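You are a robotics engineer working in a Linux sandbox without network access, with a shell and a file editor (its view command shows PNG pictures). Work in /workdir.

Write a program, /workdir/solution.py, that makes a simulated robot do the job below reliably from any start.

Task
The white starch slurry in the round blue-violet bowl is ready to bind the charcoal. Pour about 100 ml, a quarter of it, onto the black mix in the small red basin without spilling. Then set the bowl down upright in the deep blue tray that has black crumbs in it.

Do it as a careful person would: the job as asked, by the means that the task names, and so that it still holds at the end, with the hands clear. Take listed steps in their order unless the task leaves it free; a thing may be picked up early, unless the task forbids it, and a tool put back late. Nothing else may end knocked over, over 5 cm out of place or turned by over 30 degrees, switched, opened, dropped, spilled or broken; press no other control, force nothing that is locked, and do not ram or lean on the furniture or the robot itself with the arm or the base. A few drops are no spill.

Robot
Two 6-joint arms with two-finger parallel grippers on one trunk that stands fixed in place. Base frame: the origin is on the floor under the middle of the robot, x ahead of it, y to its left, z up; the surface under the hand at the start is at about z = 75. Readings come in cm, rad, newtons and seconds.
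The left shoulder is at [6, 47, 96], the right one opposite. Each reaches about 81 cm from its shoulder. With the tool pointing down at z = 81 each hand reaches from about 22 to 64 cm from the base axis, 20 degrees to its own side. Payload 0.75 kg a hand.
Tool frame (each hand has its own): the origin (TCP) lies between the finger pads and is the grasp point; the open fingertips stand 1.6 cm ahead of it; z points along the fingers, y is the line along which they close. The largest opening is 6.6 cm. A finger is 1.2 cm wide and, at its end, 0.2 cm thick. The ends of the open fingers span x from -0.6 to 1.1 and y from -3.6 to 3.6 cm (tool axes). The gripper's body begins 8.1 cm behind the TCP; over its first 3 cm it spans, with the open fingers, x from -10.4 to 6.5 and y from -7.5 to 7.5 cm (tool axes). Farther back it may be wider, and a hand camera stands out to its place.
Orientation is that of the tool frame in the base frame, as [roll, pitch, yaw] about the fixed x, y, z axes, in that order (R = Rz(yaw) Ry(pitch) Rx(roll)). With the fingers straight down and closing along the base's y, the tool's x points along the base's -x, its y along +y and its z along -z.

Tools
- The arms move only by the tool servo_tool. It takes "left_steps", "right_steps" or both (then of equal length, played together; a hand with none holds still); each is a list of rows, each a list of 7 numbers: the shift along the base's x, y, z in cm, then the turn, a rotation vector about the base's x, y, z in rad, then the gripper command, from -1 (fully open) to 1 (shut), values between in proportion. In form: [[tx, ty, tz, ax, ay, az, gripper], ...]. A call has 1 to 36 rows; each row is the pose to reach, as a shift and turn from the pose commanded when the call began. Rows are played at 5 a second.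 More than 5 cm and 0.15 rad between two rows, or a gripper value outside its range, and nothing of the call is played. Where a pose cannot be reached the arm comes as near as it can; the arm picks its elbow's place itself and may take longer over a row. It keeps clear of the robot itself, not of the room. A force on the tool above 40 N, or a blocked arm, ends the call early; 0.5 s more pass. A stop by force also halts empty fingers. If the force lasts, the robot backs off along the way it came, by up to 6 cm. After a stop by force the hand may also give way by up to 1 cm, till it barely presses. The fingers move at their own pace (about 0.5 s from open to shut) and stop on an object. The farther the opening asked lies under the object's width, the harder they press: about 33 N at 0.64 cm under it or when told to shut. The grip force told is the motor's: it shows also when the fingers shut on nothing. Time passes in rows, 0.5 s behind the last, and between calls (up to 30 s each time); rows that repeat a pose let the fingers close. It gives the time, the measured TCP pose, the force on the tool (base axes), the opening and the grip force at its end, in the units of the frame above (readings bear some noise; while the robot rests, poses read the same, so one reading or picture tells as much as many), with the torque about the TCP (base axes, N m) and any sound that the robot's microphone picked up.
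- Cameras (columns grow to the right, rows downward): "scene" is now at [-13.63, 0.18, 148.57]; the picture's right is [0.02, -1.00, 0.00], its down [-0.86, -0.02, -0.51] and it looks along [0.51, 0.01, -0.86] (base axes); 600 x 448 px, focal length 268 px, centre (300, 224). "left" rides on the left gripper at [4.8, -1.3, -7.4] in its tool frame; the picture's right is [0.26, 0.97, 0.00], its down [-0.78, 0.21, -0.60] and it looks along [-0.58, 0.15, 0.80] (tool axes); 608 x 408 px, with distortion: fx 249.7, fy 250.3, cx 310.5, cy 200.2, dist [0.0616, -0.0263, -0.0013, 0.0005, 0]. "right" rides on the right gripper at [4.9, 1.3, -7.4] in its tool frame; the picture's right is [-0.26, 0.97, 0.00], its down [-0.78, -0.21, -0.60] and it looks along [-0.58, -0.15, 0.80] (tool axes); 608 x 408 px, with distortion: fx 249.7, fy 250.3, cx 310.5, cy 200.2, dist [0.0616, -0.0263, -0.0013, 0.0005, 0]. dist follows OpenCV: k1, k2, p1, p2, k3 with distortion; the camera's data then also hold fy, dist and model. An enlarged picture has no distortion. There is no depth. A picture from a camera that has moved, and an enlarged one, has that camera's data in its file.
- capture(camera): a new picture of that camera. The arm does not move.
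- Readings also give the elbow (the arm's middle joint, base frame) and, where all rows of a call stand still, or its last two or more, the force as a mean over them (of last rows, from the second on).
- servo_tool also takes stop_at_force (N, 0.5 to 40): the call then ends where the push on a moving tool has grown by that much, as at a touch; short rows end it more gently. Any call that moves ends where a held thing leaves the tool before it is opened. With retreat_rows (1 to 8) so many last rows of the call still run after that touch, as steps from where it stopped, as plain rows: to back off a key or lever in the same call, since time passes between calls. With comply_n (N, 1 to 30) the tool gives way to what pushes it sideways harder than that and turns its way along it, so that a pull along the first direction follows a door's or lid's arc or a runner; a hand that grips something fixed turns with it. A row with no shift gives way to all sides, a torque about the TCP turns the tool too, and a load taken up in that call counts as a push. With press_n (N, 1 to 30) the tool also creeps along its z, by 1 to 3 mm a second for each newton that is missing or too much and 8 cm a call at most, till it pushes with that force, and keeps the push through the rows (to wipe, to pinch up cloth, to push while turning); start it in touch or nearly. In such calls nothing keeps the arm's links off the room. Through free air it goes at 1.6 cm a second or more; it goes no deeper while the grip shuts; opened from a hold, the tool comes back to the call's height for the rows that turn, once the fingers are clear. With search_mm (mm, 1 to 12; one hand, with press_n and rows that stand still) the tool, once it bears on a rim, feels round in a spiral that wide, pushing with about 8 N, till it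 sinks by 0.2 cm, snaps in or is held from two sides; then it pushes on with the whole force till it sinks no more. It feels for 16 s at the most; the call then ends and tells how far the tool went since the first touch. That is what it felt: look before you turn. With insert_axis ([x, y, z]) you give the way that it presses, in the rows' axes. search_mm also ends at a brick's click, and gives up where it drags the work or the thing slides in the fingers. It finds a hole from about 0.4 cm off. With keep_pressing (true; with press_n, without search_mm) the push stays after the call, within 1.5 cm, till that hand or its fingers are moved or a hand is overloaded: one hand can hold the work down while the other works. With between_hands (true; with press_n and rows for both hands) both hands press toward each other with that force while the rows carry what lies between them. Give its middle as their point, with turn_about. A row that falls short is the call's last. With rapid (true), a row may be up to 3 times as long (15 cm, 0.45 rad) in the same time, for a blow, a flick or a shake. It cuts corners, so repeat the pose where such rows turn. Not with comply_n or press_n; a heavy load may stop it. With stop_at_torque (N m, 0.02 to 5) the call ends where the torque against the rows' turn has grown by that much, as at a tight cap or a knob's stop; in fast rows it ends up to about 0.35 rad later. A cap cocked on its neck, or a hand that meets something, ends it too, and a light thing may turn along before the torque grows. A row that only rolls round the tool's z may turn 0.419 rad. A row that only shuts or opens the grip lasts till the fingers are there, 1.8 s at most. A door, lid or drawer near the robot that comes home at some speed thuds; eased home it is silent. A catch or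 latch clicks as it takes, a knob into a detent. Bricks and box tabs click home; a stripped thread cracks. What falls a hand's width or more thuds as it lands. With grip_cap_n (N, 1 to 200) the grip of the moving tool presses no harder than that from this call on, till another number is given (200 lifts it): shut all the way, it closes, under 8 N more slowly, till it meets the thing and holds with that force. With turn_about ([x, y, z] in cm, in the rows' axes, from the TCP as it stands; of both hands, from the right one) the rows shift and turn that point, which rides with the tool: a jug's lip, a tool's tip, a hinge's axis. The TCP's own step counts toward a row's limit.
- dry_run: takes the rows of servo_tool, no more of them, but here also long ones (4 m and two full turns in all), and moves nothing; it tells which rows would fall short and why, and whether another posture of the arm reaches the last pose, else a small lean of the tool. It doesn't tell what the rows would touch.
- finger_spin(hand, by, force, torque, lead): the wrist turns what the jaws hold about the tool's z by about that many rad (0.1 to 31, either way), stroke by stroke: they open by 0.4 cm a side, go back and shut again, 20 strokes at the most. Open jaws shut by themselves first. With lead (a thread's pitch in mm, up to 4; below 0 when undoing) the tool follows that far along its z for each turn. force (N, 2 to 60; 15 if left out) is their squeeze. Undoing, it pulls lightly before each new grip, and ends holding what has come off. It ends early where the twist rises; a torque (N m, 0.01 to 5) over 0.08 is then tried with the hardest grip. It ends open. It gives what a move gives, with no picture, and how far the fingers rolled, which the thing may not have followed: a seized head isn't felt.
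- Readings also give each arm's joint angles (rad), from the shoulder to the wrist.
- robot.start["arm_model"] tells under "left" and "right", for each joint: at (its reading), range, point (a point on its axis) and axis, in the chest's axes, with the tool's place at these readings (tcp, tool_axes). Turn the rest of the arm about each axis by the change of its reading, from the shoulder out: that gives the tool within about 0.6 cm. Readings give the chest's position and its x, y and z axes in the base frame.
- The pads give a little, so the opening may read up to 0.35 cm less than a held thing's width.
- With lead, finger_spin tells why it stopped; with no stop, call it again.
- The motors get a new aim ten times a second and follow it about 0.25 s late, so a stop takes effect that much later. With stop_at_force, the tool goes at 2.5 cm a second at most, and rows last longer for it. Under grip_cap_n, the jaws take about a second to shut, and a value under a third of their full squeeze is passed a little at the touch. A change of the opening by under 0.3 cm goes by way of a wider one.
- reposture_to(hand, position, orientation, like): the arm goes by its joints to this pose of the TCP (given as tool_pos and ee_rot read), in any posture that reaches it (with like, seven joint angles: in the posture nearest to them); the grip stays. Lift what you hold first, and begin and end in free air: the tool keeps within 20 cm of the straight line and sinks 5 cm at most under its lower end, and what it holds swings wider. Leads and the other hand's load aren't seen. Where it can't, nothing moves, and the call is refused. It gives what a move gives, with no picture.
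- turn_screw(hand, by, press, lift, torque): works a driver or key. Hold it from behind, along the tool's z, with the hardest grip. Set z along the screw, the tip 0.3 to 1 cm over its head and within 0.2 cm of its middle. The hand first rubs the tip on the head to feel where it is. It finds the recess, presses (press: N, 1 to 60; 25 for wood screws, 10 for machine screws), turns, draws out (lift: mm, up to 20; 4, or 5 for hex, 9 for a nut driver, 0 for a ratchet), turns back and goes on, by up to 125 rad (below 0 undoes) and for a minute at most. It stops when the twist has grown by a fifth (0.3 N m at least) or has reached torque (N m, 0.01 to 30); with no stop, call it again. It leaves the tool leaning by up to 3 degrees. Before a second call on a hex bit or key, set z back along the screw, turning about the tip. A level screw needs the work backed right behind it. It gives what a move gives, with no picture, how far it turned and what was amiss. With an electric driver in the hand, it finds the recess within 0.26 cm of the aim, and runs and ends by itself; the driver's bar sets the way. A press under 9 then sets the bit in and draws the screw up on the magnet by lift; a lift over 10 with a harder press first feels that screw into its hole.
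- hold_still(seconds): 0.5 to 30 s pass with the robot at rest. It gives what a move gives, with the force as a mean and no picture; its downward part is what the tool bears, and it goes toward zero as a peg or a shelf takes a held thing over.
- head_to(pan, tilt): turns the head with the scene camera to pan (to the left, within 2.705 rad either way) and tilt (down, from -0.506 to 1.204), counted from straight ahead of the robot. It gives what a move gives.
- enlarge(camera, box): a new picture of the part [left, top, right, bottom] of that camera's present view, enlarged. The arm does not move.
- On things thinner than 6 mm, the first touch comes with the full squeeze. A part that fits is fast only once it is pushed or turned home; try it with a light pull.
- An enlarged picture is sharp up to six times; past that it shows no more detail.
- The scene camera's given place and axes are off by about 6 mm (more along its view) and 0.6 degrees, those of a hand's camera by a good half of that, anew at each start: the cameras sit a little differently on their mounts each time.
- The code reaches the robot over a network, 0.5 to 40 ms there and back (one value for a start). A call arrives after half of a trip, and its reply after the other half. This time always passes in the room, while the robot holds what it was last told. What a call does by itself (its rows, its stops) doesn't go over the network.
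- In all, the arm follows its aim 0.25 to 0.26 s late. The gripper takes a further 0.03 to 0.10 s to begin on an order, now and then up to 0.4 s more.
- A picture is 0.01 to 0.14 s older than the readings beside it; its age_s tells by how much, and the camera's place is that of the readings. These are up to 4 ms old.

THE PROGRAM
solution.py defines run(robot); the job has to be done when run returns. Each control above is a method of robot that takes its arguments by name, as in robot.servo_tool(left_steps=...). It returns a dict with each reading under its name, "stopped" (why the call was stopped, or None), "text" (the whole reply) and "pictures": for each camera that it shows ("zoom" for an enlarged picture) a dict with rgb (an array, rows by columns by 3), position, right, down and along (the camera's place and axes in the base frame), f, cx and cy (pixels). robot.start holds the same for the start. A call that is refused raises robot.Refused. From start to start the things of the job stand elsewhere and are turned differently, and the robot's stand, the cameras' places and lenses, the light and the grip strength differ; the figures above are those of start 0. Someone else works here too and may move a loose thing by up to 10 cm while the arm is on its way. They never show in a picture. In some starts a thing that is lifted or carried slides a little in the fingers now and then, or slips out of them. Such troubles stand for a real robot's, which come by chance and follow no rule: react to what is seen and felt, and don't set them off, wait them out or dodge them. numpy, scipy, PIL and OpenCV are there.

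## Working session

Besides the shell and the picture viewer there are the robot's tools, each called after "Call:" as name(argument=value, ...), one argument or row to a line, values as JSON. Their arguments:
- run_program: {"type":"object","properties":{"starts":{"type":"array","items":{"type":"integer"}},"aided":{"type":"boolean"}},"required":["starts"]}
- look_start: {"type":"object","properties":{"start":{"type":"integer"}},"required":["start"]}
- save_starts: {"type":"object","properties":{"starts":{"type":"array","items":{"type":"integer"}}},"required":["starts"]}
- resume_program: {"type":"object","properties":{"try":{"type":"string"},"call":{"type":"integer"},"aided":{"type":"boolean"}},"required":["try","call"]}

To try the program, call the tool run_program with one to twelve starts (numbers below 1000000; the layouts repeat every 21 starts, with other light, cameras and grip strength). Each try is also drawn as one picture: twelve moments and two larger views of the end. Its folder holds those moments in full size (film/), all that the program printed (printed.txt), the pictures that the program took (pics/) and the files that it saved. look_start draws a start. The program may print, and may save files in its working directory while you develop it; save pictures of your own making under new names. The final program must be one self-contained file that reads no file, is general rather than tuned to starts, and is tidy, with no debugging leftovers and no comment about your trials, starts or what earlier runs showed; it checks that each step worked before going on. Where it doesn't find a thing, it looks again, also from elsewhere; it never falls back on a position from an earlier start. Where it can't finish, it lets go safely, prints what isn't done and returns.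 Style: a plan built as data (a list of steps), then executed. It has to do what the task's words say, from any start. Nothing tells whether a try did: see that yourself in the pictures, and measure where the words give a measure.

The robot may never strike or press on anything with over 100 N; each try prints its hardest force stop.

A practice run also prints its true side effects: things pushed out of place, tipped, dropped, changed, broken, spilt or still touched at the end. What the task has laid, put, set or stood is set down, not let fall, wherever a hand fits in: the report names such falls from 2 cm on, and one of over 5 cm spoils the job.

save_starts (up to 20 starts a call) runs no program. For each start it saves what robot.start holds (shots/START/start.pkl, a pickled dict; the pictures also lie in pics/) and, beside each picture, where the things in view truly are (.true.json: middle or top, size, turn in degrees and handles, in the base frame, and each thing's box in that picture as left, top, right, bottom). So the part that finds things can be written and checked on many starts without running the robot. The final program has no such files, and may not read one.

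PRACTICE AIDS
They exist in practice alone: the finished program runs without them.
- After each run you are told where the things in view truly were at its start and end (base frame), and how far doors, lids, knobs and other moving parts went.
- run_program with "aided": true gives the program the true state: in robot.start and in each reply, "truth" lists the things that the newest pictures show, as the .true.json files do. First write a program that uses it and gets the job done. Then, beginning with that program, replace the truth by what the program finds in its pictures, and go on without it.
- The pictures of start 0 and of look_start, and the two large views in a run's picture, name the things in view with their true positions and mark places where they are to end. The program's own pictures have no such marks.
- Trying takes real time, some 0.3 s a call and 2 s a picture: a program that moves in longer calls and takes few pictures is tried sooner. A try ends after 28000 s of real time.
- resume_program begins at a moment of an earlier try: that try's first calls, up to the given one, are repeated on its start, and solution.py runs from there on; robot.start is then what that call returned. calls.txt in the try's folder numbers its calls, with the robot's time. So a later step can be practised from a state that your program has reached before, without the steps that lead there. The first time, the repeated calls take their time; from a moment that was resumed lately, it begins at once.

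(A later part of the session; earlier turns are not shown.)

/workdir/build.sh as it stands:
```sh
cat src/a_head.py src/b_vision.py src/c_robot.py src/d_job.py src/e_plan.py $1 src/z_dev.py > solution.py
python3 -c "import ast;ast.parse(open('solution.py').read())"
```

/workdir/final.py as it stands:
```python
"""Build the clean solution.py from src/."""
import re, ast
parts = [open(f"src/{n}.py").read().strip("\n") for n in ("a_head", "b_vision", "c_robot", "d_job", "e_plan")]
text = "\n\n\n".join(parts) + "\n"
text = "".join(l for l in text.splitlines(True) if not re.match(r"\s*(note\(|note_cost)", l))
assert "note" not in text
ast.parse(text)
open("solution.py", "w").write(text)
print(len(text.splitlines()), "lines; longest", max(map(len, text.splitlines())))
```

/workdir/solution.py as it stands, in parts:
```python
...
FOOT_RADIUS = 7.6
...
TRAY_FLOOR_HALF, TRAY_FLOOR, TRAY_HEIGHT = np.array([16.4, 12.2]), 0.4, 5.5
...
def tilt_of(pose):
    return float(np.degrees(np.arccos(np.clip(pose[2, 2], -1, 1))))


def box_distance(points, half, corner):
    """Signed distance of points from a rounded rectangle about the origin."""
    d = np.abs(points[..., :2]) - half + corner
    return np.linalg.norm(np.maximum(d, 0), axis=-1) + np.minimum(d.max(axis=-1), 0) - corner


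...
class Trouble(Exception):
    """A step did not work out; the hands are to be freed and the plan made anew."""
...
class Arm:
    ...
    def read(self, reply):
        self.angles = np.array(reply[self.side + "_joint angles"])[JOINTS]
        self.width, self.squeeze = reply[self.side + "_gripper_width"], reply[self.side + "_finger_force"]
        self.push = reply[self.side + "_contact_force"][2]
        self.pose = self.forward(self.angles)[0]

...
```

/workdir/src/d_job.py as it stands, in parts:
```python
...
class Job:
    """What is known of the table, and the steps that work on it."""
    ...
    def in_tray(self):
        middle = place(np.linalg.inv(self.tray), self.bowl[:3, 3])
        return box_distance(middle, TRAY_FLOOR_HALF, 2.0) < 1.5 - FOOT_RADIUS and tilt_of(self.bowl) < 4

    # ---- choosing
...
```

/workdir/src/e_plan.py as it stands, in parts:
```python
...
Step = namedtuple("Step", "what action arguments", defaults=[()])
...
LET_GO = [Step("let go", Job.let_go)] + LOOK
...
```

```bash
cd /workdir && sed -n 780,1141p solution.py
```

```text
                + 6 * max(0.5 - wrist, 0) + max(burden - MOST_BURDEN + 1.5, 0) ** 2)

    def choose_pour(self):
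        pours = [Pour(short * self.arm.homeward(self.basin), heading(bearing))
                 for short in (0.5, 1.5, 2.5) for bearing in range(90, 171, 10)]
        best = min(pours, key=self.pour_cost)
        if self.pour_cost(best) == np.inf:
            raise Trouble("the basin is out of reach for pouring")
        return best

    def table_room(self, spots):
        """Gaps between the bowl at these places and the basin or the tray."""
        tray = box_distance(place(np.linalg.inv(self.tray), spots), TRAY_HALF, TRAY_CORNER)
        return np.minimum(apart(spots, self.basin[:3, 3]) - BASIN_RADIUS, tray) - RIM_RADIUS

    def table_spot(self, sliding=False):
        """A free place that both arms can lift from, not far from where the bowl stood."""
        self.find_basin()
        self.find_tray()
        spots = np.array([[x, y, self.rest[2]] for x in np.arange(33, 60.0) for y in np.arange(-20, 30.0)])
        reach = np.max([apart(spots, arm.shoulder) for arm in self.body.arms.values()], axis=0)
        cost = (apart(spots, self.rest) + 10 * np.maximum(3.5 - self.table_room(spots), 0)
                + 3 * np.maximum(reach - EASY_REACH, 0))
        if sliding:
            room = self.table_room(np.linspace(self.rest, spots, 10))
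            cost += 100 * np.maximum(np.minimum(room[0], 1.5) - room.min(axis=0), 0)
        return spots[np.argmin(cost)], 0.0

    def landing(self):
        """The place where the bowl can be let down from here without being carried on; None if there is none."""
        centre, way = self.bowl[:3, 3], self.bowl[:3, 1]
        if self.table_room(centre) > 1 and self.hand_room(upright(centre, way) @ GRIPS[self.arm.side], RELEASE) > 0.8:
            return centre
        if apart(centre, self.rest) < 5:
            return self.rest
        return centre if self.arm.width > RIM_WIDTH and foot_height(self.bowl) < 4 else None

    def tray_spot(self):
        """The place in the tray that leaves the bowl most room between the walls and the pipe."""
        if not (self.find_tray() or self.check_tray(self.tray)):
            raise Trouble("the tray is not to be seen")
        local = np.array([[x, y, 0] for x in np.arange(-10, 10.01, 0.1) for y in np.arange(-5, 5.01, 0.1)])
        spots = place(self.tray, local)
        room = -box_distance(local, TRAY_FLOOR_HALF, 2.0) - FOOT_RADIUS
        if self.pipe is not None:
            room = np.minimum(room, apart(spots, self.pipe) - PIPE_RADIUS - RIM_RADIUS - RIM_TUBE)
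        best = np.argmax(room - 0.02 * np.linalg.norm(local, axis=1))
        if room[best] < 0:
            raise Trouble("there is no room for the bowl in the tray")
        return spots[best], self.tray[2, 3] - TRAY_HEIGHT + TRAY_FLOOR - TABLE

    # ---- taking and carrying

    def park(self):
        goals = {arm: arm.posture(frame([16, 62 * arm.sign, 106], FINGERS_DOWN)) for arm in self.body.arms.values()}
        goals = {arm: goal for arm, goal in goals.items() if np.abs(goal - arm.angles).max() > 0.15}
        if goals:
            self.body.swing(goals)

    def take(self, side):
        """Bring the open fingers over the rim, line them up by the hand's camera and shut them."""
        arm, body, grip = self.body.arms[side], self.body, GRIPS[side]
        ways = self.ways(arm, self.rest, AJAR)
        if not ways:
            raise Trouble(f"the {side} hand can't get at the bowl")
        bowl = facing(self.rest, UP, ways[0])
        self.arm, arm.opening = arm, WIDEST
        body.swing({arm: arm.posture(raised(back(bowl @ grip, 5), 12))})
        body.move(arm, bowl @ LOOKOUTS[side], 10)
        self.check_bowl_stayed()
        near, seen = track_bowl(body.hand_view(arm), bowl, 4.5)
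        if seen < 0.25 or tilt_of(near) > 12:
            raise Trouble("the hand's camera does not find the bowl")
        tool = facing(near[:3, 3], near[:3, 2], ways[0]) @ grip
        arm.opening = AJAR
        body.move(arm, back(tool, 8.2), 8)
        self.check_bowl_stayed()
        body.move(arm, tool, 5)
        body.move(arm, tool, 5)
        body.set_fingers(arm, 2.0, 0, 0)
        self.grip, self.pinch = grip, (arm.width, arm.squeeze)
        self.see_held_bowl()
        if arm.width > RIM_WIDTH or tilt_of(self.bowl) > 6:
            raise Trouble("the fingers sit badly on the wall")
        arm.offset = difference(self.bowl @ grip, arm.pose)[0]

    def draw_near(self):
        """A bowl that stands too far out for the shoulder to lift is first drawn nearer along the table."""
        if self.arm.burden(self.arm.angles, self.bowl) < MOST_BURDEN - 0.3:
            return
        centre = self.table_spot(sliding=True)[0]
        for way in self.ways(self.arm, centre, 0):
            tools = [bowl @ GRIPS[self.arm.side] for bowl in line(self.bowl, upright(centre, way), 10)]
            if min(self.hand_room(tool, 0) for tool in tools) > 0.8 and self.arm.trace(tools, self.arm.angles):
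                self.carry(upright(centre, way, 0.3), 3)
                self.rest = upright(self.bowl[:3, 3], way)[:3, 3]
                return
        raise Trouble("there is no free way to draw the bowl nearer")

    def lift(self):
        self.arm.load = place(np.linalg.inv(GRIPS[self.arm.side]), -7 * UP)
        self.rise(2.5)

    def rise(self, height):
        """Go straight up, with the bowl level, until its foot is seen to be at this height."""
        for _ in range(4):
            if foot_height(self.bowl) > height - 1.0:
                return
            self.carry(upright(self.bowl[:3, 3], self.bowl[:3, 1], height), 8)
        raise Trouble("the bowl does not come up")

    def carry(self, goal, speed):
        """Move the held bowl straight to a pose, in short legs with a check of the hold after each."""
        start = self.held_bowl()
        shift, spin = difference(start, goal)
        legs = int(max(np.linalg.norm(shift) / 8, shift[2] / 2.5, np.degrees(np.linalg.norm(spin)) / 20) + 0.8) or 1
        for share in np.linspace(0, 1, legs + 1)[1:]:
            bowls = line(self.held_bowl(), blend(start, goal, share), speed)
            self.body.follow(self.arm, [bowl @ self.grip for bowl in bowls])
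            self.check_hold()

    def carry_over(self, centre, ways):
        """Rise above the things on the way, then go level to a place, by the first of the sides that the arm can."""
        passing, height = np.linspace(self.bowl[:3, 3], centre, 30), TRAY_HEIGHT + 3
        if apart(passing, self.basin[:3, 3]).min() < RIM_RADIUS + BASIN_RADIUS + 10:
            height = CARRY_HEIGHT
        if self.pipe is not None and apart(passing, self.pipe).min() < RIM_RADIUS + PIPE_RADIUS + 3:
            height = PIPE_TOP + 2.5
        self.rise(height)
        for way in ways:
            goal = upright(centre, way, height)
            if self.arm.trace([bowl @ self.grip for bowl in line(self.bowl, goal, 10)], self.arm.angles):
                return self.carry(goal, 7)
        raise Trouble(f"the {self.arm.side} arm can't carry the bowl there")

    def touch_down(self):
        """Sink in small steps until the hand is felt to bear on the standing bowl."""
        arm, idle = self.arm, 0
        for _ in range(20):
            height = arm.pose[2, 3]
            self.body.move(arm, raised(arm.pose, -0.6), 4)
            idle = idle + 1 if height - arm.pose[2, 3] < 0.25 else 0
            if arm.push > 9 or idle == 3 or not self.holding():
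                return
        raise Trouble("the bowl does not come to stand")

    def set_down(self, spot):
        """Take the bowl over the place that `spot` finds and let it down by stages, setting it right at each."""
        for _ in range(4):
            centre, floor = spot()
            if apart(self.held_bowl()[:3, 3], centre) < 2.5:
                break
            self.carry_over(centre, self.ways(self.arm, centre, RELEASE, floor))
        else:
            raise Trouble("the bowl does not get over its place")
        way = self.bowl[:3, 1]
        for height in (7.0, 3.5, 1.5):
            for _ in range(3 * (foot_height(self.bowl) > floor + height - 0.7)):
                self.carry(upright(centre, way, floor + height), 5)
                if apart(self.bowl[:3, 3], centre) < 0.25 + 0.1 * height:
                    break
        self.touch_down()
        self.see_held_bowl()
        if foot_height(self.bowl) > floor + 1.3 or tilt_of(self.bowl) > 5:
            raise Trouble("the bowl has come down on something")

    def put_on_table(self):
        self.set_down(self.table_spot)

    def put_in_tray(self):
        self.set_down(self.tray_spot)

    def let_go(self):
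        """Open the fingers and draw them up off the rim."""
        arm, self.arm, self.grip = self.arm, None, None
        arm.load = None
        self.body.set_fingers(arm, max(arm.opening, 1.6), max(arm.opening, RELEASE))
        if arm.pose[2, 3] < TABLE + 16:
            self.body.move(arm, back(arm.pose, 10), 6)
        if arm.pose[2, 3] < TABLE + 20:
            self.body.move(arm, frame((TABLE + 22 - arm.pose[2, 3]) * (UP + 0.5 * arm.homeward(arm.pose))) @ arm.pose, 12)

    def lower(self):
        """Let the bowl down at once, however it hangs: briskly while even its rim would be clear, then by feel."""
        shift = (self.landing() - self.bowl[:3, 3]) * [1, 1, 0] + min(TABLE + RIM_HEIGHT + 1 - self.arm.pose[2, 3], 0) * UP
        self.body.move(self.arm, frame(shift) @ self.arm.pose, 10)
        self.touch_down()

    def retreat(self):
        """Without the cameras: bring the bowl level and high over where it last stood."""
        here = self.held_bowl()
        height = max(here[2, 3] - TABLE - RIM_HEIGHT, CARRY_HEIGHT + 1.5)
        for centre in (here[:3, 3], self.rest):
            self.bowl = upright(centre, here[:3, 1], height)
            self.body.move(self.arm, self.bowl @ self.grip, 6)

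    # ---- a knocked basin

    def mind_basin(self):
        """A bowl that comes down beside the basin can knock it away: remember where the basin belongs."""
        beside = apart(self.bowl[:3, 3], self.basin[:3, 3]) < RIM_RADIUS + BASIN_RADIUS + 8
        if beside and self.grip is not None and self.basin_home is None:
            self.basin_home = self.basin[:3, 3]

    def basin_can_return(self):
        return self.basin_home is not None and RIM_RADIUS + BASIN_RADIUS + 1.5 < apart(
            np.linspace(self.basin[:3, 3], self.basin_home, 10), self.bowl[:3, 3]).min()

    def pull_basin_home(self):
        """Reach into the basin with the shut fingers, edge on, and draw it along by its wall."""
        arm, here = self.body.arms["left"], self.basin[:3, 3]
        way = unit(self.basin_home - here)
        tool = facing(here + arm.offset - UP, -UP, np.cross(way, UP) * np.copysign(1, way @ arm.homeward(self.basin)))
        above = arm.posture(raised(tool, 14))
        self.pulls += 1
        if above is None:
            raise Trouble("the basin is out of reach")
        self.arm, arm.opening = arm, 0
        self.body.swing({arm: above})
        self.body.move(arm, tool, 6)
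        self.body.move(arm, frame(self.basin_home - here + (BASIN_RADIUS - 2) * way) @ tool, 3)

    # ---- pouring

    def tip(self, tilt, rate):
        """Tilt the bowl over the basin at a rate in degrees a second, from wherever it now is."""
        first = tilt_of(self.held_bowl())
        for end in np.linspace(first, tilt, int(abs(tilt - first) / 17) + 2)[1:]:
            start = tilt_of(self.held_bowl())
            shift, spin = difference(tipped(self.basin, self.pour, start) @ self.grip, self.arm.pose)
            tools = []
            for share in ease(max(5 * abs(end - start) / rate, np.linalg.norm(shift)) + 2):
                tool = tipped(self.basin, self.pour, start + share * (end - start)) @ self.grip
                tools.append(frame(tool[:3, 3] + (1 - share) * shift,
                                   Rotation.from_rotvec((1 - share) * spin).as_matrix() @ tool[:3, :3]))
            self.body.follow(self.arm, tools)
            self.check_hold()

    def bring_to_basin(self):
        """Go by the last sight of the basin; the arm may be hiding it now."""
        self.find_basin()
        pour = self.choose_pour()
        self.carry_over(tipped(self.basin, pour, 0)[:3, 3], [pour.way])
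        self.pour = pour

    def aim_lip(self):
        """Tilt to just short of running over, with the lip seen to be over the mix."""
        self.tip(28, 12)
        ready = brimming_tilt(FULL_ML - self.poured - self.spilt) - 3
        for _ in range(5):
            before = self.basin
            if not (self.check_basin(before) or self.find_basin()):
                raise Trouble("the basin is not to be seen under the bowl")
            if apart(self.basin[:3, 3], before[:3, 3]) > 2:
                self.pour = self.choose_pour()
                self.tip(28, 6)
            elif (tilt_of(self.bowl) < ready - 3
                  or apart(self.bowl[:3, 3], tipped(self.basin, self.pour, tilt_of(self.bowl))[:3, 3]) > 1):
                self.tip(ready, 6)
            else:
                return
        raise Trouble("the lip does not get over the mix")

    def dose(self):
        """Tilt until the bowl can keep only what is to stay in it, and let the rest run."""
        goal = brimming_tilt(FULL_ML - self.spilt - DOSE_ML)
        if self.poured > SHORT_ML:
            goal += min(self.steepest - brimming_tilt(FULL_ML - self.spilt - self.poured), 1.0)
        self.pours, self.unread, waited = self.pours + 1, True, 0
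        self.tip(goal - 1.5, 2)
        for _ in range(20):
            tilt = tilt_of(self.bowl)
            self.steepest = max(self.steepest, tilt)
            if waited >= POUR_SECONDS or tilt > goal + 0.7:
                break
            if tilt < goal - 0.2:
                self.tip(tilt + 0.65 * (goal - tilt), 1)
            else:
                self.body.wait(1.0)
                waited += 1.5
                self.check_hold()

    def right_bowl(self):
        """Tilt back till the flow stops, let the last drops fall, and bring the bowl level."""
        if self.pour is not None:
            if tilt_of(self.held_bowl()) > 34:
                self.tip(32, 10)
                self.body.wait(1.5)
            self.tip(0, 12)
        self.pour = None


# ---------------------------------------------------------------- the plan

Step = namedtuple("Step", "what action arguments", defaults=[()])

LOOK = [Step("look over the table", Job.survey)]
LET_GO = [Step("let go", Job.let_go)] + LOOK
PUT_BACK = [Step("right the bowl", Job.right_bowl),
            Step("put the bowl back on the table", Job.put_on_table)] + LET_GO
PUT_IN_TRAY = [Step("set the bowl in the tray", Job.put_in_tray)] + LET_GO
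LIFT = [Step("draw the bowl near enough", Job.draw_near),
        Step("lift the bowl", Job.lift)]
POUR = [Step("grip the bowl with the left hand", Job.take, ("left",))] + LIFT + [
        Step("carry the bowl to the basin", Job.bring_to_basin),
        Step("aim the lip at the mix", Job.aim_lip),
        Step("pour", Job.dose)] + PUT_BACK
STOW = [Step("grip the bowl with the right hand", Job.take, ("right",))] + LIFT + PUT_IN_TRAY
LOWER = [Step("lower the bowl", Job.lower)] + LET_GO
RETREAT = [Step("take the bowl back", Job.retreat)] + LOWER
RESTORE = [Step("draw the basin back to its place", Job.pull_basin_home)] + LET_GO

MOST_POURS, MOST_PULLS, MOST_TROUBLES = 4, 3, 16


def next_steps(job):
    """What is still to do, by the last look over the table."""
    if job.basin_can_return() and job.pulls < MOST_PULLS:
        return RESTORE
    if job.in_tray():
        return []
    return POUR if job.poured < DOSE_ML - SHORT_ML and job.pours < MOST_POURS else STOW


def way_out(job, failures):
    """The steps that free the hands, after so many plans in a row have failed."""
    if job.arm is None:
        return LOOK
    job.mind_basin()
    if not job.holding() or failures > 5:
        return LET_GO
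    if job.landing() is not None:
        return LOWER
    if failures > 3:
        return RETREAT
    return PUT_IN_TRAY if job.arm.side == "right" and failures < 3 else PUT_BACK


def report(job):
    undone = [text for text, failed in (
        (f"about {job.poured:.0f} ml are poured, not {DOSE_ML:.0f} ml", abs(job.poured - DOSE_ML) > 2 * SHORT_ML),
        (f"about {job.spilt:.0f} ml were spilt", job.spilt > 0),
        ("the basin was knocked out of its place", job.basin_home is not None),
        ("the bowl does not stand in the tray", job.bowl is None or job.tray is None or not job.in_tray())) if failed]
    print("Not done: " + "; ".join(undone) + "." if undone else
          f"Done: about {job.poured:.0f} ml poured, and the bowl stands in the tray.")


def run(robot):
    job, plan, troubles, failures = Job(robot), LOOK, 0, 0
    while plan:
        for step in plan:
            try:
                step.action(job, *step.arguments)
            except (Trouble, robot.Refused) as trouble:
                print(f"Could not {step.what}: {trouble}.")
                troubles, failures = troubles + 1, failures + 1
                plan = way_out(job, failures) if troubles < MOST_TROUBLES or job.arm is not None else []
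                break
        else:
            plan, failures = next_steps(job) if troubles < MOST_TROUBLES else [], 0
    report(job)
```

```bash
cd /workdir && cp solution.py final_v2.py && python3 -m pyflakes solution.py 2>&1 | head; grep -n -i "drop\b\|x_tmp\|note\|truth\|open(" solution.py
```

```text
python3.13: No module named pyflakes
```

Call:
run_program(
  starts=[112,113,114,115,116,117,118,119,120,121,122,123],
)

```text
start 112: the program ran to its end; ended at 207 s after 176 calls; force stops 0; side effects: none; picture: runs/029_start112/film.png
truly, at the start (base frame, cm): purple mixing bowl middle [38.8, 6.4, 80.1], turned -2.0 degrees; red basin middle [49.4, 35.4, 79.1], turned -10.0 degrees; blue tray top [46.0, -38.5, 75.4], turned -131.0 degrees; steel pipe mould middle [50.4, -34.0, 81.2], turned -28.0 degrees; deep blue tray middle [46.0, -38.5, 78.0], turned -131.0 degrees
truly, at the end (base frame, cm): purple mixing bowl middle [38.0, -42.2, 80.5], turned 34.0 degrees; red basin middle [49.4, 35.4, 79.1], turned -10.0 degrees; blue tray top [46.0, -38.5, 75.4], turned -131.0 degrees; low brown carton middle [43.3, 67.5, 79.7], turned 90.0 degrees
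Done: about 109 ml poured, and the bowl stands in the tray.

start 113: the program ran to its end; ended at 209 s after 174 calls; force stops 0; side effects: none; picture: runs/029_start113/film.png
truly, at the start (base frame, cm): purple mixing bowl middle [49.7, 2.5, 80.1], turned 97.0 degrees; red basin middle [58.4, 28.0, 79.1], turned 92.0 degrees; blue tray top [51.7, -32.5, 75.4], turned -97.0 degrees; steel pipe mould middle [53.0, -26.3, 81.2], turned 5.0 degrees
truly, at the end (base frame, cm): purple mixing bowl middle [47.2, -40.2, 80.5], turned 126.0 degrees; red basin middle [58.4, 28.0, 79.1], turned 92.0 degrees; blue tray top [51.7, -32.5, 75.4], turned -97.0 degrees; low brown carton middle [48.3, 67.5, 79.7], turned 90.0 degrees
Done: about 110 ml poured, and the bowl stands in the tray.

start 114: the program ran to its end; ended at 258 s after 206 calls; force stops 0; side effects: none; picture: runs/029_start114/film.png
truly, at the start (base frame, cm): purple mixing bowl middle [42.4, 8.3, 80.1], turned 114.0 degrees; red basin middle [53.8, 39.9, 79.1], turned -14.0 degrees; blue tray top [45.3, -33.8, 75.4], turned 53.0 degrees; steel pipe mould middle [41.2, -38.6, 81.2], turned 156.0 degrees; deep blue tray middle [45.3, -33.8, 78.0], turned 53.0 degrees
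truly, at the end (base frame, cm): purple mixing bowl middle [52.9, -29.6, 80.5], turned 166.0 degrees; red basin middle [53.8, 39.9, 79.1], turned -14.0 degrees; blue tray top [45.3, -33.8, 75.4], turned 53.0 degrees; steel pipe mould middle [41.2, -38.6, 81.2], turned 156.0 degrees
Could not lift the bowl: the bowl has slid in the fingers.
Done: about 100 ml poured, and the bowl stands in the tray.

start 115: the program ran to its end; ended at 206 s after 171 calls; force stops 0; side effects: none; picture: runs/029_start115/film.png
truly, at the start (base frame, cm): purple mixing bowl middle [45.4, 0.5, 80.1], turned 166.0 degrees; red basin middle [48.0, 33.7, 79.1], turned 86.0 degrees; blue tray top [38.9, -41.7, 75.4], turned 69.0 degrees; deep blue tray middle [38.9, -41.7, 78.0], turned 69.0 degrees; steel pipe mould middle [36.3, -47.4, 81.2], turned 172.0 degrees
truly, at the end (base frame, cm): purple mixing bowl middle [45.0, -35.7, 80.5], turned 177.0 degrees; red basin middle [48.0, 33.7, 79.1], turned 86.0 degrees; blue tray top [38.9, -41.7, 75.4], turned 69.0 degrees; steel pipe mould middle [36.3, -47.4, 81.2], turned 172.0 degrees; low brown carton middle [43.3, 67.5, 79.7], turned 90.0 degrees; deep blue tray middle [38.9, -41.7, 78.0], turned 69.0 degrees
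Done: about 97 ml poured, and the bowl stands in the tray.

start 116: the program ran to its end; ended at 210 s after 179 calls; force stops 0; side effects: none; picture: runs/029_start116/film.png
truly, at the start (base frame, cm): purple mixing bowl middle [52.9, -3.8, 80.1], turned 180.0 degrees; red basin middle [56.0, 30.6, 79.1], turned 129.0 degrees; blue tray top [49.0, -46.1, 75.4], turned 154.0 degrees; deep blue tray middle [49.0, -46.1, 78.0], turned 154.0 degrees; steel pipe mould middle [54.4, -49.3, 81.2], turned -104.0 degrees
truly, at the end (base frame, cm): purple mixing bowl middle [43.2, -39.3, 80.5], turned 174.0 degrees; red basin middle [56.0, 30.6, 79.1], turned 129.0 degrees; blue tray top [49.0, -46.1, 75.4], turned 154.0 degrees; low brown carton middle [48.3, 62.5, 79.7], turned 90.0 degrees
Done: about 108 ml poured, and the bowl stands in the tray.

start 117: the program ran to its end; ended at 199 s after 166 calls; force stops 0; side effects: none; picture: runs/029_start117/film.png
truly, at the start (base frame, cm): purple mixing bowl middle [38.0, 1.6, 80.1], turned 110.0 degrees; red basin middle [59.7, 30.7, 79.1], turned 106.0 degrees; blue tray top [48.7, -42.8, 75.4], turned 166.0 degrees
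truly, at the end (base frame, cm): purple mixing bowl middle [41.6, -37.1, 80.5], turned 85.0 degrees; red basin middle [59.7, 30.7, 79.1], turned 106.0 degrees; blue tray top [48.7, -42.8, 75.4], turned 166.0 degrees; low brown carton middle [48.3, 67.5, 79.7], turned 90.0 degrees
Done: about 96 ml poured, and the bowl stands in the tray.

start 118: the program ran to its end; ended at 210 s after 175 calls; force stops 0; side effects: none; picture: runs/029_start118/film.png
truly, at the start (base frame, cm): purple mixing bowl middle [40.8, -4.9, 80.1], turned 168.0 degrees; red basin middle [48.2, 26.4, 79.1], turned 61.0 degrees; blue tray top [45.3, -42.2, 75.4], turned -93.0 degrees; steel pipe mould middle [46.1, -35.9, 81.2], turned 10.0 degrees; deep blue tray middle [45.3, -42.2, 78.0], turned -93.0 degrees
truly, at the end (base frame, cm): purple mixing bowl middle [41.6, -50.1, 80.5], turned -161.0 degrees; red basin middle [48.2, 26.4, 79.1], turned 61.0 degrees; blue tray top [45.3, -42.2, 75.4], turned -93.0 degrees; low brown carton middle [43.3, 62.5, 79.7], turned 90.0 degrees
Done: about 109 ml poured, and the bowl stands in the tray.

start 119: the program ran to its end; ended at 212 s after 180 calls; force stops 0; side effects: none; picture: runs/029_start119/film.png
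truly, at the start (base frame, cm): purple mixing bowl middle [47.6, 5.8, 80.1], turned 47.0 degrees; red basin middle [54.2, 34.2, 79.1], turned 177.0 degrees; blue tray top [45.2, -39.0, 75.4], turned 52.0 degrees; steel pipe mould middle [41.0, -43.7, 81.2], turned 155.0 degrees; deep blue tray middle [45.2, -39.0, 78.0], turned 52.0 degrees
truly, at the end (base frame, cm): purple mixing bowl middle [53.0, -35.0, 80.5], turned 4.0 degrees; red basin middle [54.2, 34.2, 79.1], turned 177.0 degrees; blue tray top [45.2, -39.0, 75.4], turned 52.0 degrees; steel pipe mould middle [41.0, -43.7, 81.2], turned 154.0 degrees; low brown carton middle [48.3, 67.5, 79.7], turned 90.0 degrees
Done: about 98 ml poured, and the bowl stands in the tray.

start 120: the program ran to its end; ended at 262 s after 208 calls; force stops 0; side effects: none; picture: runs/029_start120/film.png
truly, at the start (base frame, cm): purple mixing bowl middle [49.2, -0.7, 80.1], turned -2.0 degrees; red basin middle [53.5, 23.2, 79.1], turned 4.0 degrees; blue tray top [39.3, -37.7, 75.4], turned 96.0 degrees; deep blue tray middle [39.3, -37.7, 78.0], turned 96.0 degrees; steel pipe mould middle [39.5, -44.0, 81.2], turned -162.0 degrees
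truly, at the end (base frame, cm): purple mixing bowl middle [41.9, -29.5, 80.5], turned 24.0 degrees; red basin middle [53.5, 23.2, 79.1], turned 4.0 degrees; blue tray top [39.3, -37.7, 75.4], turned 96.0 degrees; steel pipe mould middle [39.5, -44.0, 81.2], turned -162.0 degrees; low brown carton middle [48.3, 62.5, 79.7], turned 90.0 degrees; deep blue tray middle [39.3, -37.7, 78.0], turned 96.0 degrees
Could not lift the bowl: the bowl has slid in the fingers.
Done: about 97 ml poured, and the bowl stands in the tray.

start 121: the program ran to its end; ended at 207 s after 173 calls; force stops 0; side effects: none; picture: runs/029_start121/film.png
truly, at the start (base frame, cm): purple mixing bowl middle [48.5, 12.1, 80.1], turned -28.0 degrees; red basin middle [51.4, 41.6, 79.1], turned 58.0 degrees; blue tray top [45.0, -34.1, 75.4], turned 151.0 degrees; deep blue tray middle [45.0, -34.1, 78.0], turned 151.0 degrees; steel pipe mould middle [50.3, -37.6, 81.2], turned -107.0 degrees
truly, at the end (base frame, cm): purple mixing bowl middle [39.3, -26.6, 80.5], turned 1.0 degrees; red basin middle [51.4, 41.6, 79.1], turned 58.0 degrees; blue tray top [45.0, -34.1, 75.4], turned 151.0 degrees; low brown carton middle [43.3, 72.5, 79.7], turned 90.0 degrees
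Done: about 97 ml poured, and the bowl stands in the tray.

start 122: the program ran to its end; ended at 210 s after 179 calls; force stops 0; side effects: none; picture: runs/029_start122/film.png
truly, at the start (base frame, cm): purple mixing bowl middle [47.0, -3.0, 80.1], turned 90.0 degrees; red basin middle [48.0, 21.4, 79.1], turned -9.0 degrees; blue tray top [48.4, -40.4, 75.4], turned 117.0 degrees
truly, at the end (base frame, cm): purple mixing bowl middle [47.9, -32.0, 80.5], turned 70.0 degrees; red basin middle [48.0, 21.4, 79.1], turned -9.0 degrees; blue tray top [48.4, -40.4, 75.4], turned 117.0 degrees; low brown carton middle [43.3, 62.5, 79.7], turned 90.0 degrees
Done: about 95 ml poured, and the bowl stands in the tray.

start 123: the program ran to its end; ended at 201 s after 172 calls; force stops 0; side effects: none; picture: runs/029_start123/film.png
truly, at the start (base frame, cm): purple mixing bowl middle [34.3, 1.5, 80.1], turned -1.0 degrees; red basin middle [49.1, 28.1, 79.1], turned 65.0 degrees; blue tray top [43.7, -37.6, 75.4], turned -172.0 degrees; steel pipe mould middle [50.0, -37.2, 81.2], turned -70.0 degrees; deep blue tray middle [43.7, -37.6, 78.0], turned -172.0 degrees
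truly, at the end (base frame, cm): purple mixing bowl middle [35.3, -34.9, 80.5], turned -8.0 degrees; red basin middle [49.1, 28.1, 79.1], turned 65.0 degrees; blue tray top [43.7, -37.6, 75.4], turned -172.0 degrees; low brown carton middle [43.3, 62.5, 79.7], turned 90.0 degrees
Done: about 91 ml poured, and the bowl stands in the tray.
```

```bash
cd /workdir && cat ends.py && python3 ends.py 29 && ls runs/029_start112 runs/029_start112/film
```

```text
import sys, glob, cv2, numpy as np
tiles=[]
for d in sorted(glob.glob('runs/0%s_start*'%sys.argv[1])):
    z=sorted(glob.glob(d+'/pics/*zoom*.png'))[-3:]
    row=[cv2.resize(cv2.imread(p),(213,160),interpolation=cv2.INTER_AREA) for p in z]
    t=np.hstack(row); cv2.putText(t,d.split('start')[-1],(4,18),0,0.6,(0,255,0),2); tiles.append(t)
if len(tiles)%2: tiles.append(tiles[0]*0)
cv2.imwrite('m.png',np.vstack([np.hstack(tiles[i:i+2]) for i in range(0,len(tiles),2)]))
runs/029_start112:
calls.txt
film
film.png
pics
printed.txt
solution.py

runs/029_start112/film:
00_0s.png
01_12s.png
02_33s.png
03_54s.png
04_78s.png
05_91s.png
06_105s.png
07_132s.png
08_143s.png
09_177s.png
10_205s.png
11_207s.png
```

View /workdir/m.png

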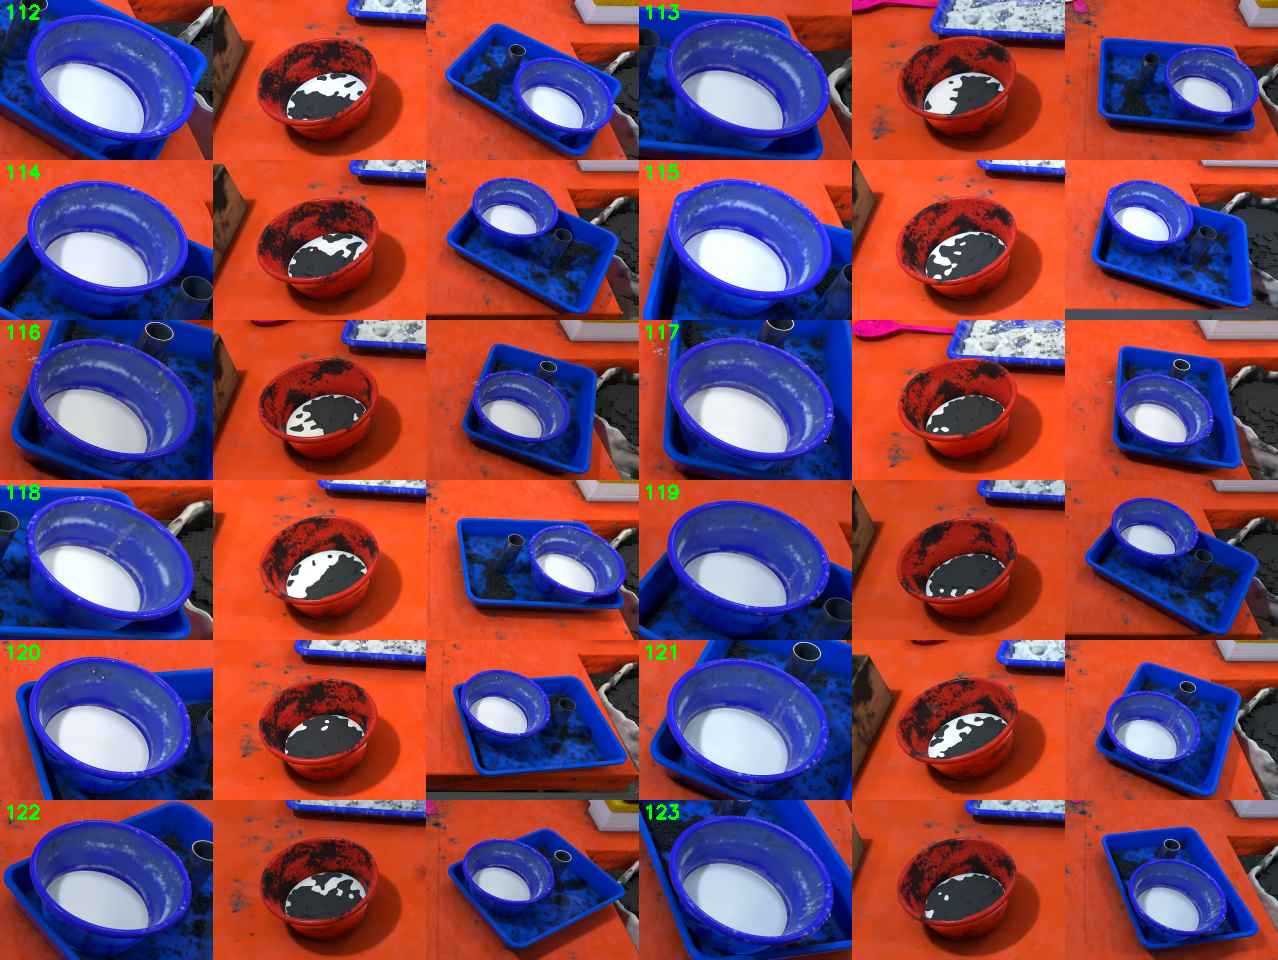

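View /workdir/runs/029_start112/film.png

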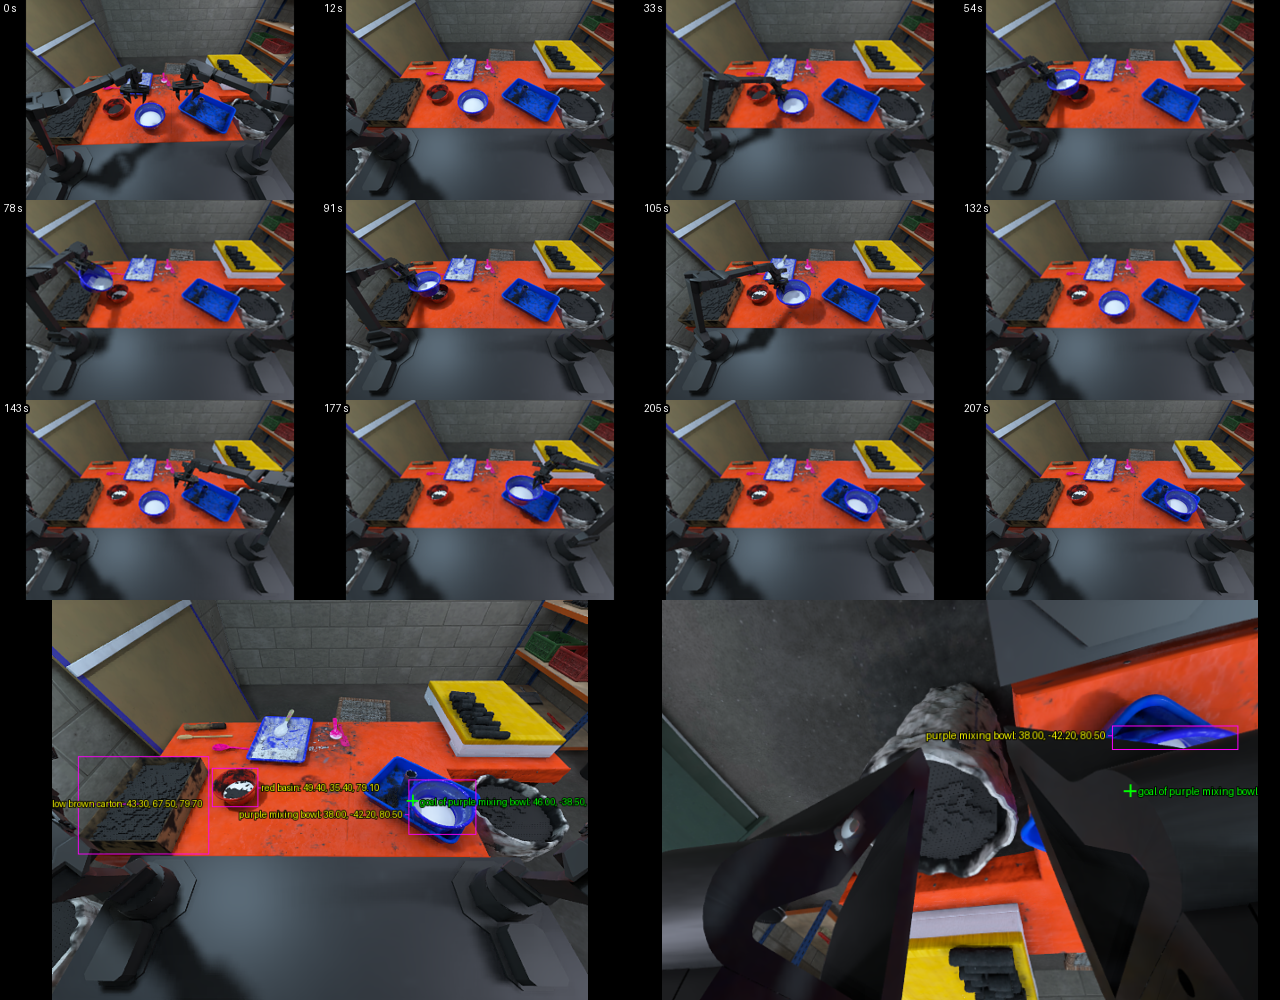

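```bash
cd /workdir && python3 - <<'E'
import re
p='src/d_job.py'; s=open(p).read()
old='''        return box_distance(middle, TRAY_FLOOR_HALF, 2.0) < 1.5 - FOOT_RADIUS and tilt_of(self.bowl) < 4
'''
new=old+'''
    def check_stowed(self):
        if not self.in_tray():
            raise Trouble("the bowl is not seen to stand upright in the tray")
'''
assert s.count(old)==1
open(p,'w').write(s.replace(old,new))
p='src/e_plan.py'; s=open(p).read()
old='''PUT_IN_TRAY = [Step("set the bowl in the tray", Job.put_in_tray)] + LET_GO
'''
new='''PUT_IN_TRAY = [Step("set the bowl in the tray", Job.put_in_tray)] + LET_GO + [
        Step("leave the bowl in the tray", Job.check_stowed)]
'''
assert s.count(old)==1
open(p,'w').write(s.replace(old,new))
E
python3 final.py && diff final_v2.py solution.py
python3 - <<'E'
import ast,re
s=open('/workdir/solution.py').read(); t=ast.parse(s)
names=set()
for n in ast.walk(t):
    if isinstance(n,(ast.FunctionDef,ast.ClassDef)): names.add(n.name)
for n in t.body:
    if isinstance(n,ast.Assign):
        for x in ast.walk(n.targets[0]):
            if isinstance(x,ast.Name): names.add(x.id)
print('used once only:',[n for n in sorted(names) if len(re.findall(r'\b'+n+r'\b',s))<2])
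E
```

```text
1146 lines; longest 126
737a738,741
>     def check_stowed(self):
>         if not self.in_tray():
>             raise Trouble("the bowl is not seen to stand upright in the tray")
> 
1080c1084,1085
< PUT_IN_TRAY = [Step("set the bowl in the tray", Job.put_in_tray)] + LET_GO
---
> PUT_IN_TRAY = [Step("set the bowl in the tray", Job.put_in_tray)] + LET_GO + [
>         Step("leave the bowl in the tray", Job.check_stowed)]
used once only: []
```

Call:
run_program(
  starts=[124,125,126,127,128,129,130,131,132,133,134,135],
)

```text
start 124: the program ran to its end; ended at 262 s after 203 calls; force stops 0; side effects: none; picture: runs/030_start124/film.png
truly, at the start (base frame, cm): purple mixing bowl middle [36.4, 0.8, 80.1], turned 169.0 degrees; red basin middle [50.6, 30.9, 79.1], turned 116.0 degrees; blue tray top [43.8, -32.3, 75.4], turned 180.0 degrees; steel pipe mould middle [50.1, -32.8, 81.2], turned -78.0 degrees; deep blue tray middle [43.8, -32.3, 78.0], turned 180.0 degrees
truly, at the end (base frame, cm): purple mixing bowl middle [35.5, -29.1, 80.5], turned 147.0 degrees; red basin middle [50.6, 30.9, 79.1], turned 116.0 degrees; blue tray top [43.8, -32.3, 75.4], turned 180.0 degrees; low brown carton middle [43.3, 67.5, 79.7], turned 90.0 degrees
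Could not lift the bowl: the bowl has slid in the fingers.
Done: about 105 ml poured, and the bowl stands in the tray.

start 125: the program ran to its end; ended at 208 s after 173 calls; force stops 0; side effects: none; picture: runs/030_start125/film.png
truly, at the start (base frame, cm): purple mixing bowl middle [46.6, -1.1, 80.1], turned 97.0 degrees; red basin middle [53.0, 30.2, 79.1], turned -131.0 degrees; blue tray top [43.4, -37.4, 75.4], turned -178.0 degrees; steel pipe mould middle [49.7, -37.6, 81.2], turned -75.0 degrees; deep blue tray middle [43.4, -37.4, 78.0], turned -178.0 degrees
truly, at the end (base frame, cm): purple mixing bowl middle [35.5, -34.5, 80.5], turned 80.0 degrees; red basin middle [53.0, 30.2, 79.1], turned -131.0 degrees; blue tray top [43.4, -37.4, 75.4], turned -178.0 degrees; low brown carton middle [43.3, 67.5, 79.7], turned 90.0 degrees
Done: about 95 ml poured, and the bowl stands in the tray.

start 126: the program ran to its end; ended at 303 s after 235 calls; force stops 0; side effects: none; picture: runs/030_start126/film.png
truly, at the start (base frame, cm): purple mixing bowl middle [33.8, 11.3, 80.1], turned -174.0 degrees; red basin middle [50.7, 35.3, 79.1], turned -10.0 degrees; blue tray top [38.9, -30.4, 75.4], turned 99.0 degrees; deep blue tray middle [38.9, -30.4, 78.0], turned 99.0 degrees; steel pipe mould middle [39.5, -36.7, 81.2], turned -158.0 degrees
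truly, at the end (base frame, cm): purple mixing bowl middle [40.6, -22.0, 80.6], turned -125.0 degrees; red basin middle [50.7, 35.3, 79.1], turned -10.0 degrees; blue tray top [38.9, -30.4, 75.4], turned 99.0 degrees; steel pipe mould middle [39.5, -36.7, 81.2], turned -158.0 degrees; low brown carton middle [43.3, 77.5, 79.7], turned 90.0 degrees
Could not carry the bowl to the basin: the bowl has slid in the fingers.
Could not carry the bowl to the basin: the bowl has slid in the fingers.
Done: about 107 ml poured, and the bowl stands in the tray.

start 127: the program ran to its end; ended at 209 s after 174 calls; force stops 0; side effects: none; picture: runs/030_start127/film.png
truly, at the start (base frame, cm): purple mixing bowl middle [44.6, 10.3, 80.1], turned 71.0 degrees; red basin middle [53.5, 39.6, 79.1], turned 111.0 degrees; blue tray top [47.8, -30.5, 75.4], turned 174.0 degrees; deep blue tray middle [47.8, -30.5, 78.0], turned 174.0 degrees
truly, at the end (base frame, cm): purple mixing bowl middle [40.6, -26.1, 80.5], turned 82.0 degrees; red basin middle [53.5, 39.6, 79.1], turned 111.0 degrees; blue tray top [47.8, -30.5, 75.4], turned 174.0 degrees; low brown carton middle [43.3, 77.5, 79.7], turned 90.0 degrees
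Done: about 96 ml poured, and the bowl stands in the tray.

start 128: the program ran to its end; ended at 270 s after 214 calls; force stops 0; side effects: none; picture: runs/030_start128/film.png
truly, at the start (base frame, cm): purple mixing bowl middle [41.4, 5.5, 80.1], turned -168.0 degrees; red basin middle [50.5, 37.4, 79.1], turned 162.0 degrees; blue tray top [44.9, -37.9, 75.4], turned 38.0 degrees; steel pipe mould middle [39.7, -41.5, 81.2], turned 141.0 degrees; deep blue tray middle [44.9, -37.9, 78.0], turned 38.0 degrees
truly, at the end (base frame, cm): purple mixing bowl middle [53.5, -36.0, 80.5], turned -148.0 degrees; red basin middle [50.5, 37.4, 79.1], turned 162.0 degrees; blue tray top [44.9, -37.9, 75.4], turned 38.0 degrees; low brown carton middle [43.3, 67.5, 79.7], turned 90.0 degrees; steel pipe mould middle [39.7, -41.4, 81.2], turned 141.0 degrees
Could not set the bowl in the tray: the bowl has slid in the fingers.
Could not set the bowl in the tray: the bowl has slid in the fingers.
Done: about 99 ml poured, and the bowl stands in the tray.

start 129: the program ran to its end; ended at 206 s after 177 calls; force stops 0; side effects: none; picture: runs/030_start129/film.png
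truly, at the start (base frame, cm): purple mixing bowl middle [52.0, -3.0, 80.1], turned 90.0 degrees; red basin middle [56.4, 20.8, 79.1], turned 73.0 degrees; blue tray top [44.5, -35.1, 75.4], turned 167.0 degrees; steel pipe mould middle [50.5, -37.0, 81.2], turned -91.0 degrees; deep blue tray middle [44.5, -35.1, 78.0], turned 167.0 degrees
truly, at the end (base frame, cm): purple mixing bowl middle [36.9, -29.8, 80.5], turned 72.0 degrees; red basin middle [56.4, 20.8, 79.1], turned 73.0 degrees; blue tray top [44.5, -35.1, 75.4], turned 167.0 degrees; low brown carton middle [48.3, 62.5, 79.7], turned 90.0 degrees
Done: about 106 ml poured, and the bowl stands in the tray.

start 130: the program ran to its end; ended at 374 s after 280 calls; force stops 1, the hardest at 40 N; side effects: none; picture: runs/030_start130/film.png
truly, at the start (base frame, cm): purple mixing bowl middle [47.0, 2.0, 80.1], turned 90.0 degrees; red basin middle [49.7, 37.8, 79.1], turned -53.0 degrees; blue tray top [41.9, -35.7, 75.4], turned 79.0 degrees; deep blue tray middle [41.9, -35.7, 78.0], turned 79.0 degrees; steel pipe mould middle [40.3, -41.8, 81.2], turned -178.0 degrees
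truly, at the end (base frame, cm): purple mixing bowl middle [47.0, -28.8, 80.5], turned 147.0 degrees; red basin middle [49.7, 37.8, 79.1], turned -53.0 degrees; blue tray top [41.9, -35.7, 75.4], turned 80.0 degrees; low brown carton middle [43.3, 67.5, 79.7], turned 90.0 degrees; steel pipe mould middle [40.3, -41.8, 81.2], turned -178.0 degrees
Could not grip the bowl with the left hand: the hand's camera does not find the bowl.
Could not grip the bowl with the left hand: the hand's camera does not find the bowl.
Could not grip the bowl with the left hand: the fingers sit badly on the wall.
Could not lower the bowl: the arm was stopped: stopped in row 5 (left hand): the force on the tool passed its limit at 40 N (the readings are from after the stop); the commanded pose is now the measured one.
Could not carry the bowl to the basin: the bowl has slid in the fingers.
Done: about 104 ml poured, and the bowl stands in the tray.

start 131: the program ran to its end; ended at 205 s after 171 calls; force stops 0; side effects: none; picture: runs/030_start131/film.png
truly, at the start (base frame, cm): purple mixing bowl middle [43.6, 6.4, 80.1], turned 92.0 degrees; red basin middle [53.0, 29.6, 79.1], turned -6.0 degrees; blue tray top [43.1, -32.0, 75.4], turned -161.0 degrees; steel pipe mould middle [49.2, -30.4, 81.2], turned -59.0 degrees; deep blue tray middle [43.1, -32.0, 78.0], turned -161.0 degrees
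truly, at the end (base frame, cm): purple mixing bowl middle [34.4, -31.5, 80.5], turned 45.0 degrees; red basin middle [53.0, 29.6, 79.1], turned -6.0 degrees; blue tray top [43.1, -31.9, 75.4], turned -161.0 degrees; low brown carton middle [43.3, 72.5, 79.7], turned 90.0 degrees
Done: about 94 ml poured, and the bowl stands in the tray.

start 132: the program ran to its end; ended at 259 s after 206 calls; force stops 0; side effects: none; picture: runs/030_start132/film.png
truly, at the start (base frame, cm): purple mixing bowl middle [48.5, -0.9, 80.1], turned -172.0 degrees; red basin middle [57.5, 33.9, 79.1], turned -41.0 degrees; blue tray top [44.5, -38.7, 75.4], turned 95.0 degrees; deep blue tray middle [44.5, -38.7, 78.0], turned 95.0 degrees; steel pipe mould middle [44.6, -45.0, 81.2], turned -163.0 degrees
truly, at the end (base frame, cm): purple mixing bowl middle [47.5, -30.2, 80.5], turned -130.0 degrees; red basin middle [57.5, 33.9, 79.1], turned -41.0 degrees; steel pipe mould middle [44.6, -45.0, 81.2], turned -163.0 degrees; low brown carton middle [48.3, 67.5, 79.7], turned 90.0 degrees
Could not lift the bowl: the bowl has slid in the fingers.
Done: about 105 ml poured, and the bowl stands in the tray.

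start 133: the program ran to its end; ended at 211 s after 174 calls; force stops 0; side effects: none; picture: runs/030_start133/film.png
truly, at the start (base frame, cm): purple mixing bowl middle [38.8, 6.4, 80.1], turned -2.0 degrees; red basin middle [49.4, 35.4, 79.1], turned -10.0 degrees; blue tray top [46.0, -38.5, 75.4], turned -131.0 degrees; steel pipe mould middle [50.4, -34.0, 81.2], turned -28.0 degrees; deep blue tray middle [46.0, -38.5, 78.0], turned -131.0 degrees
truly, at the end (base frame, cm): purple mixing bowl middle [38.2, -42.3, 80.5], turned 34.0 degrees; red basin middle [49.4, 35.4, 79.1], turned -10.0 degrees; blue tray top [46.0, -38.5, 75.4], turned -131.0 degrees; low brown carton middle [43.3, 67.5, 79.7], turned 90.0 degrees
Done: about 111 ml poured, and the bowl stands in the tray.

start 134: the program ran to its end; ended at 271 s after 213 calls; force stops 0; side effects: none; picture: runs/030_start134/film.png
truly, at the start (base frame, cm): purple mixing bowl middle [49.7, 2.5, 80.1], turned 97.0 degrees; red basin middle [58.4, 28.0, 79.1], turned 92.0 degrees; blue tray top [51.7, -32.5, 75.4], turned -97.0 degrees; steel pipe mould middle [53.0, -26.3, 81.2], turned 5.0 degrees; deep blue tray middle [51.7, -32.5, 78.0], turned -97.0 degrees
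truly, at the end (base frame, cm): purple mixing bowl middle [47.3, -40.2, 80.5], turned 142.0 degrees; red basin middle [58.4, 28.0, 79.1], turned 92.0 degrees; blue tray top [51.7, -32.5, 75.4], turned -97.0 degrees; low brown carton middle [48.3, 67.5, 79.7], turned 90.0 degrees
Could not lift the bowl: the bowl has slid in the fingers.
Done: about 94 ml poured, and the bowl stands in the tray.

start 135: the program ran to its end; ended at 213 s after 175 calls; force stops 0; side effects: none; picture: runs/030_start135/film.png
truly, at the start (base frame, cm): purple mixing bowl middle [42.4, 8.3, 80.1], turned 114.0 degrees; red basin middle [53.8, 39.9, 79.1], turned -14.0 degrees; blue tray top [45.3, -33.8, 75.4], turned 53.0 degrees; steel pipe mould middle [41.2, -38.6, 81.2], turned 156.0 degrees; deep blue tray middle [45.3, -33.8, 78.0], turned 53.0 degrees
truly, at the end (base frame, cm): purple mixing bowl middle [52.7, -29.3, 80.5], turned 137.0 degrees; red basin middle [53.8, 39.9, 79.1], turned -14.0 degrees; blue tray top [45.3, -33.8, 75.4], turned 53.0 degrees; steel pipe mould middle [41.2, -38.6, 81.2], turned 156.0 degrees
Done: about 99 ml poured, and the bowl stands in the tray.
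```

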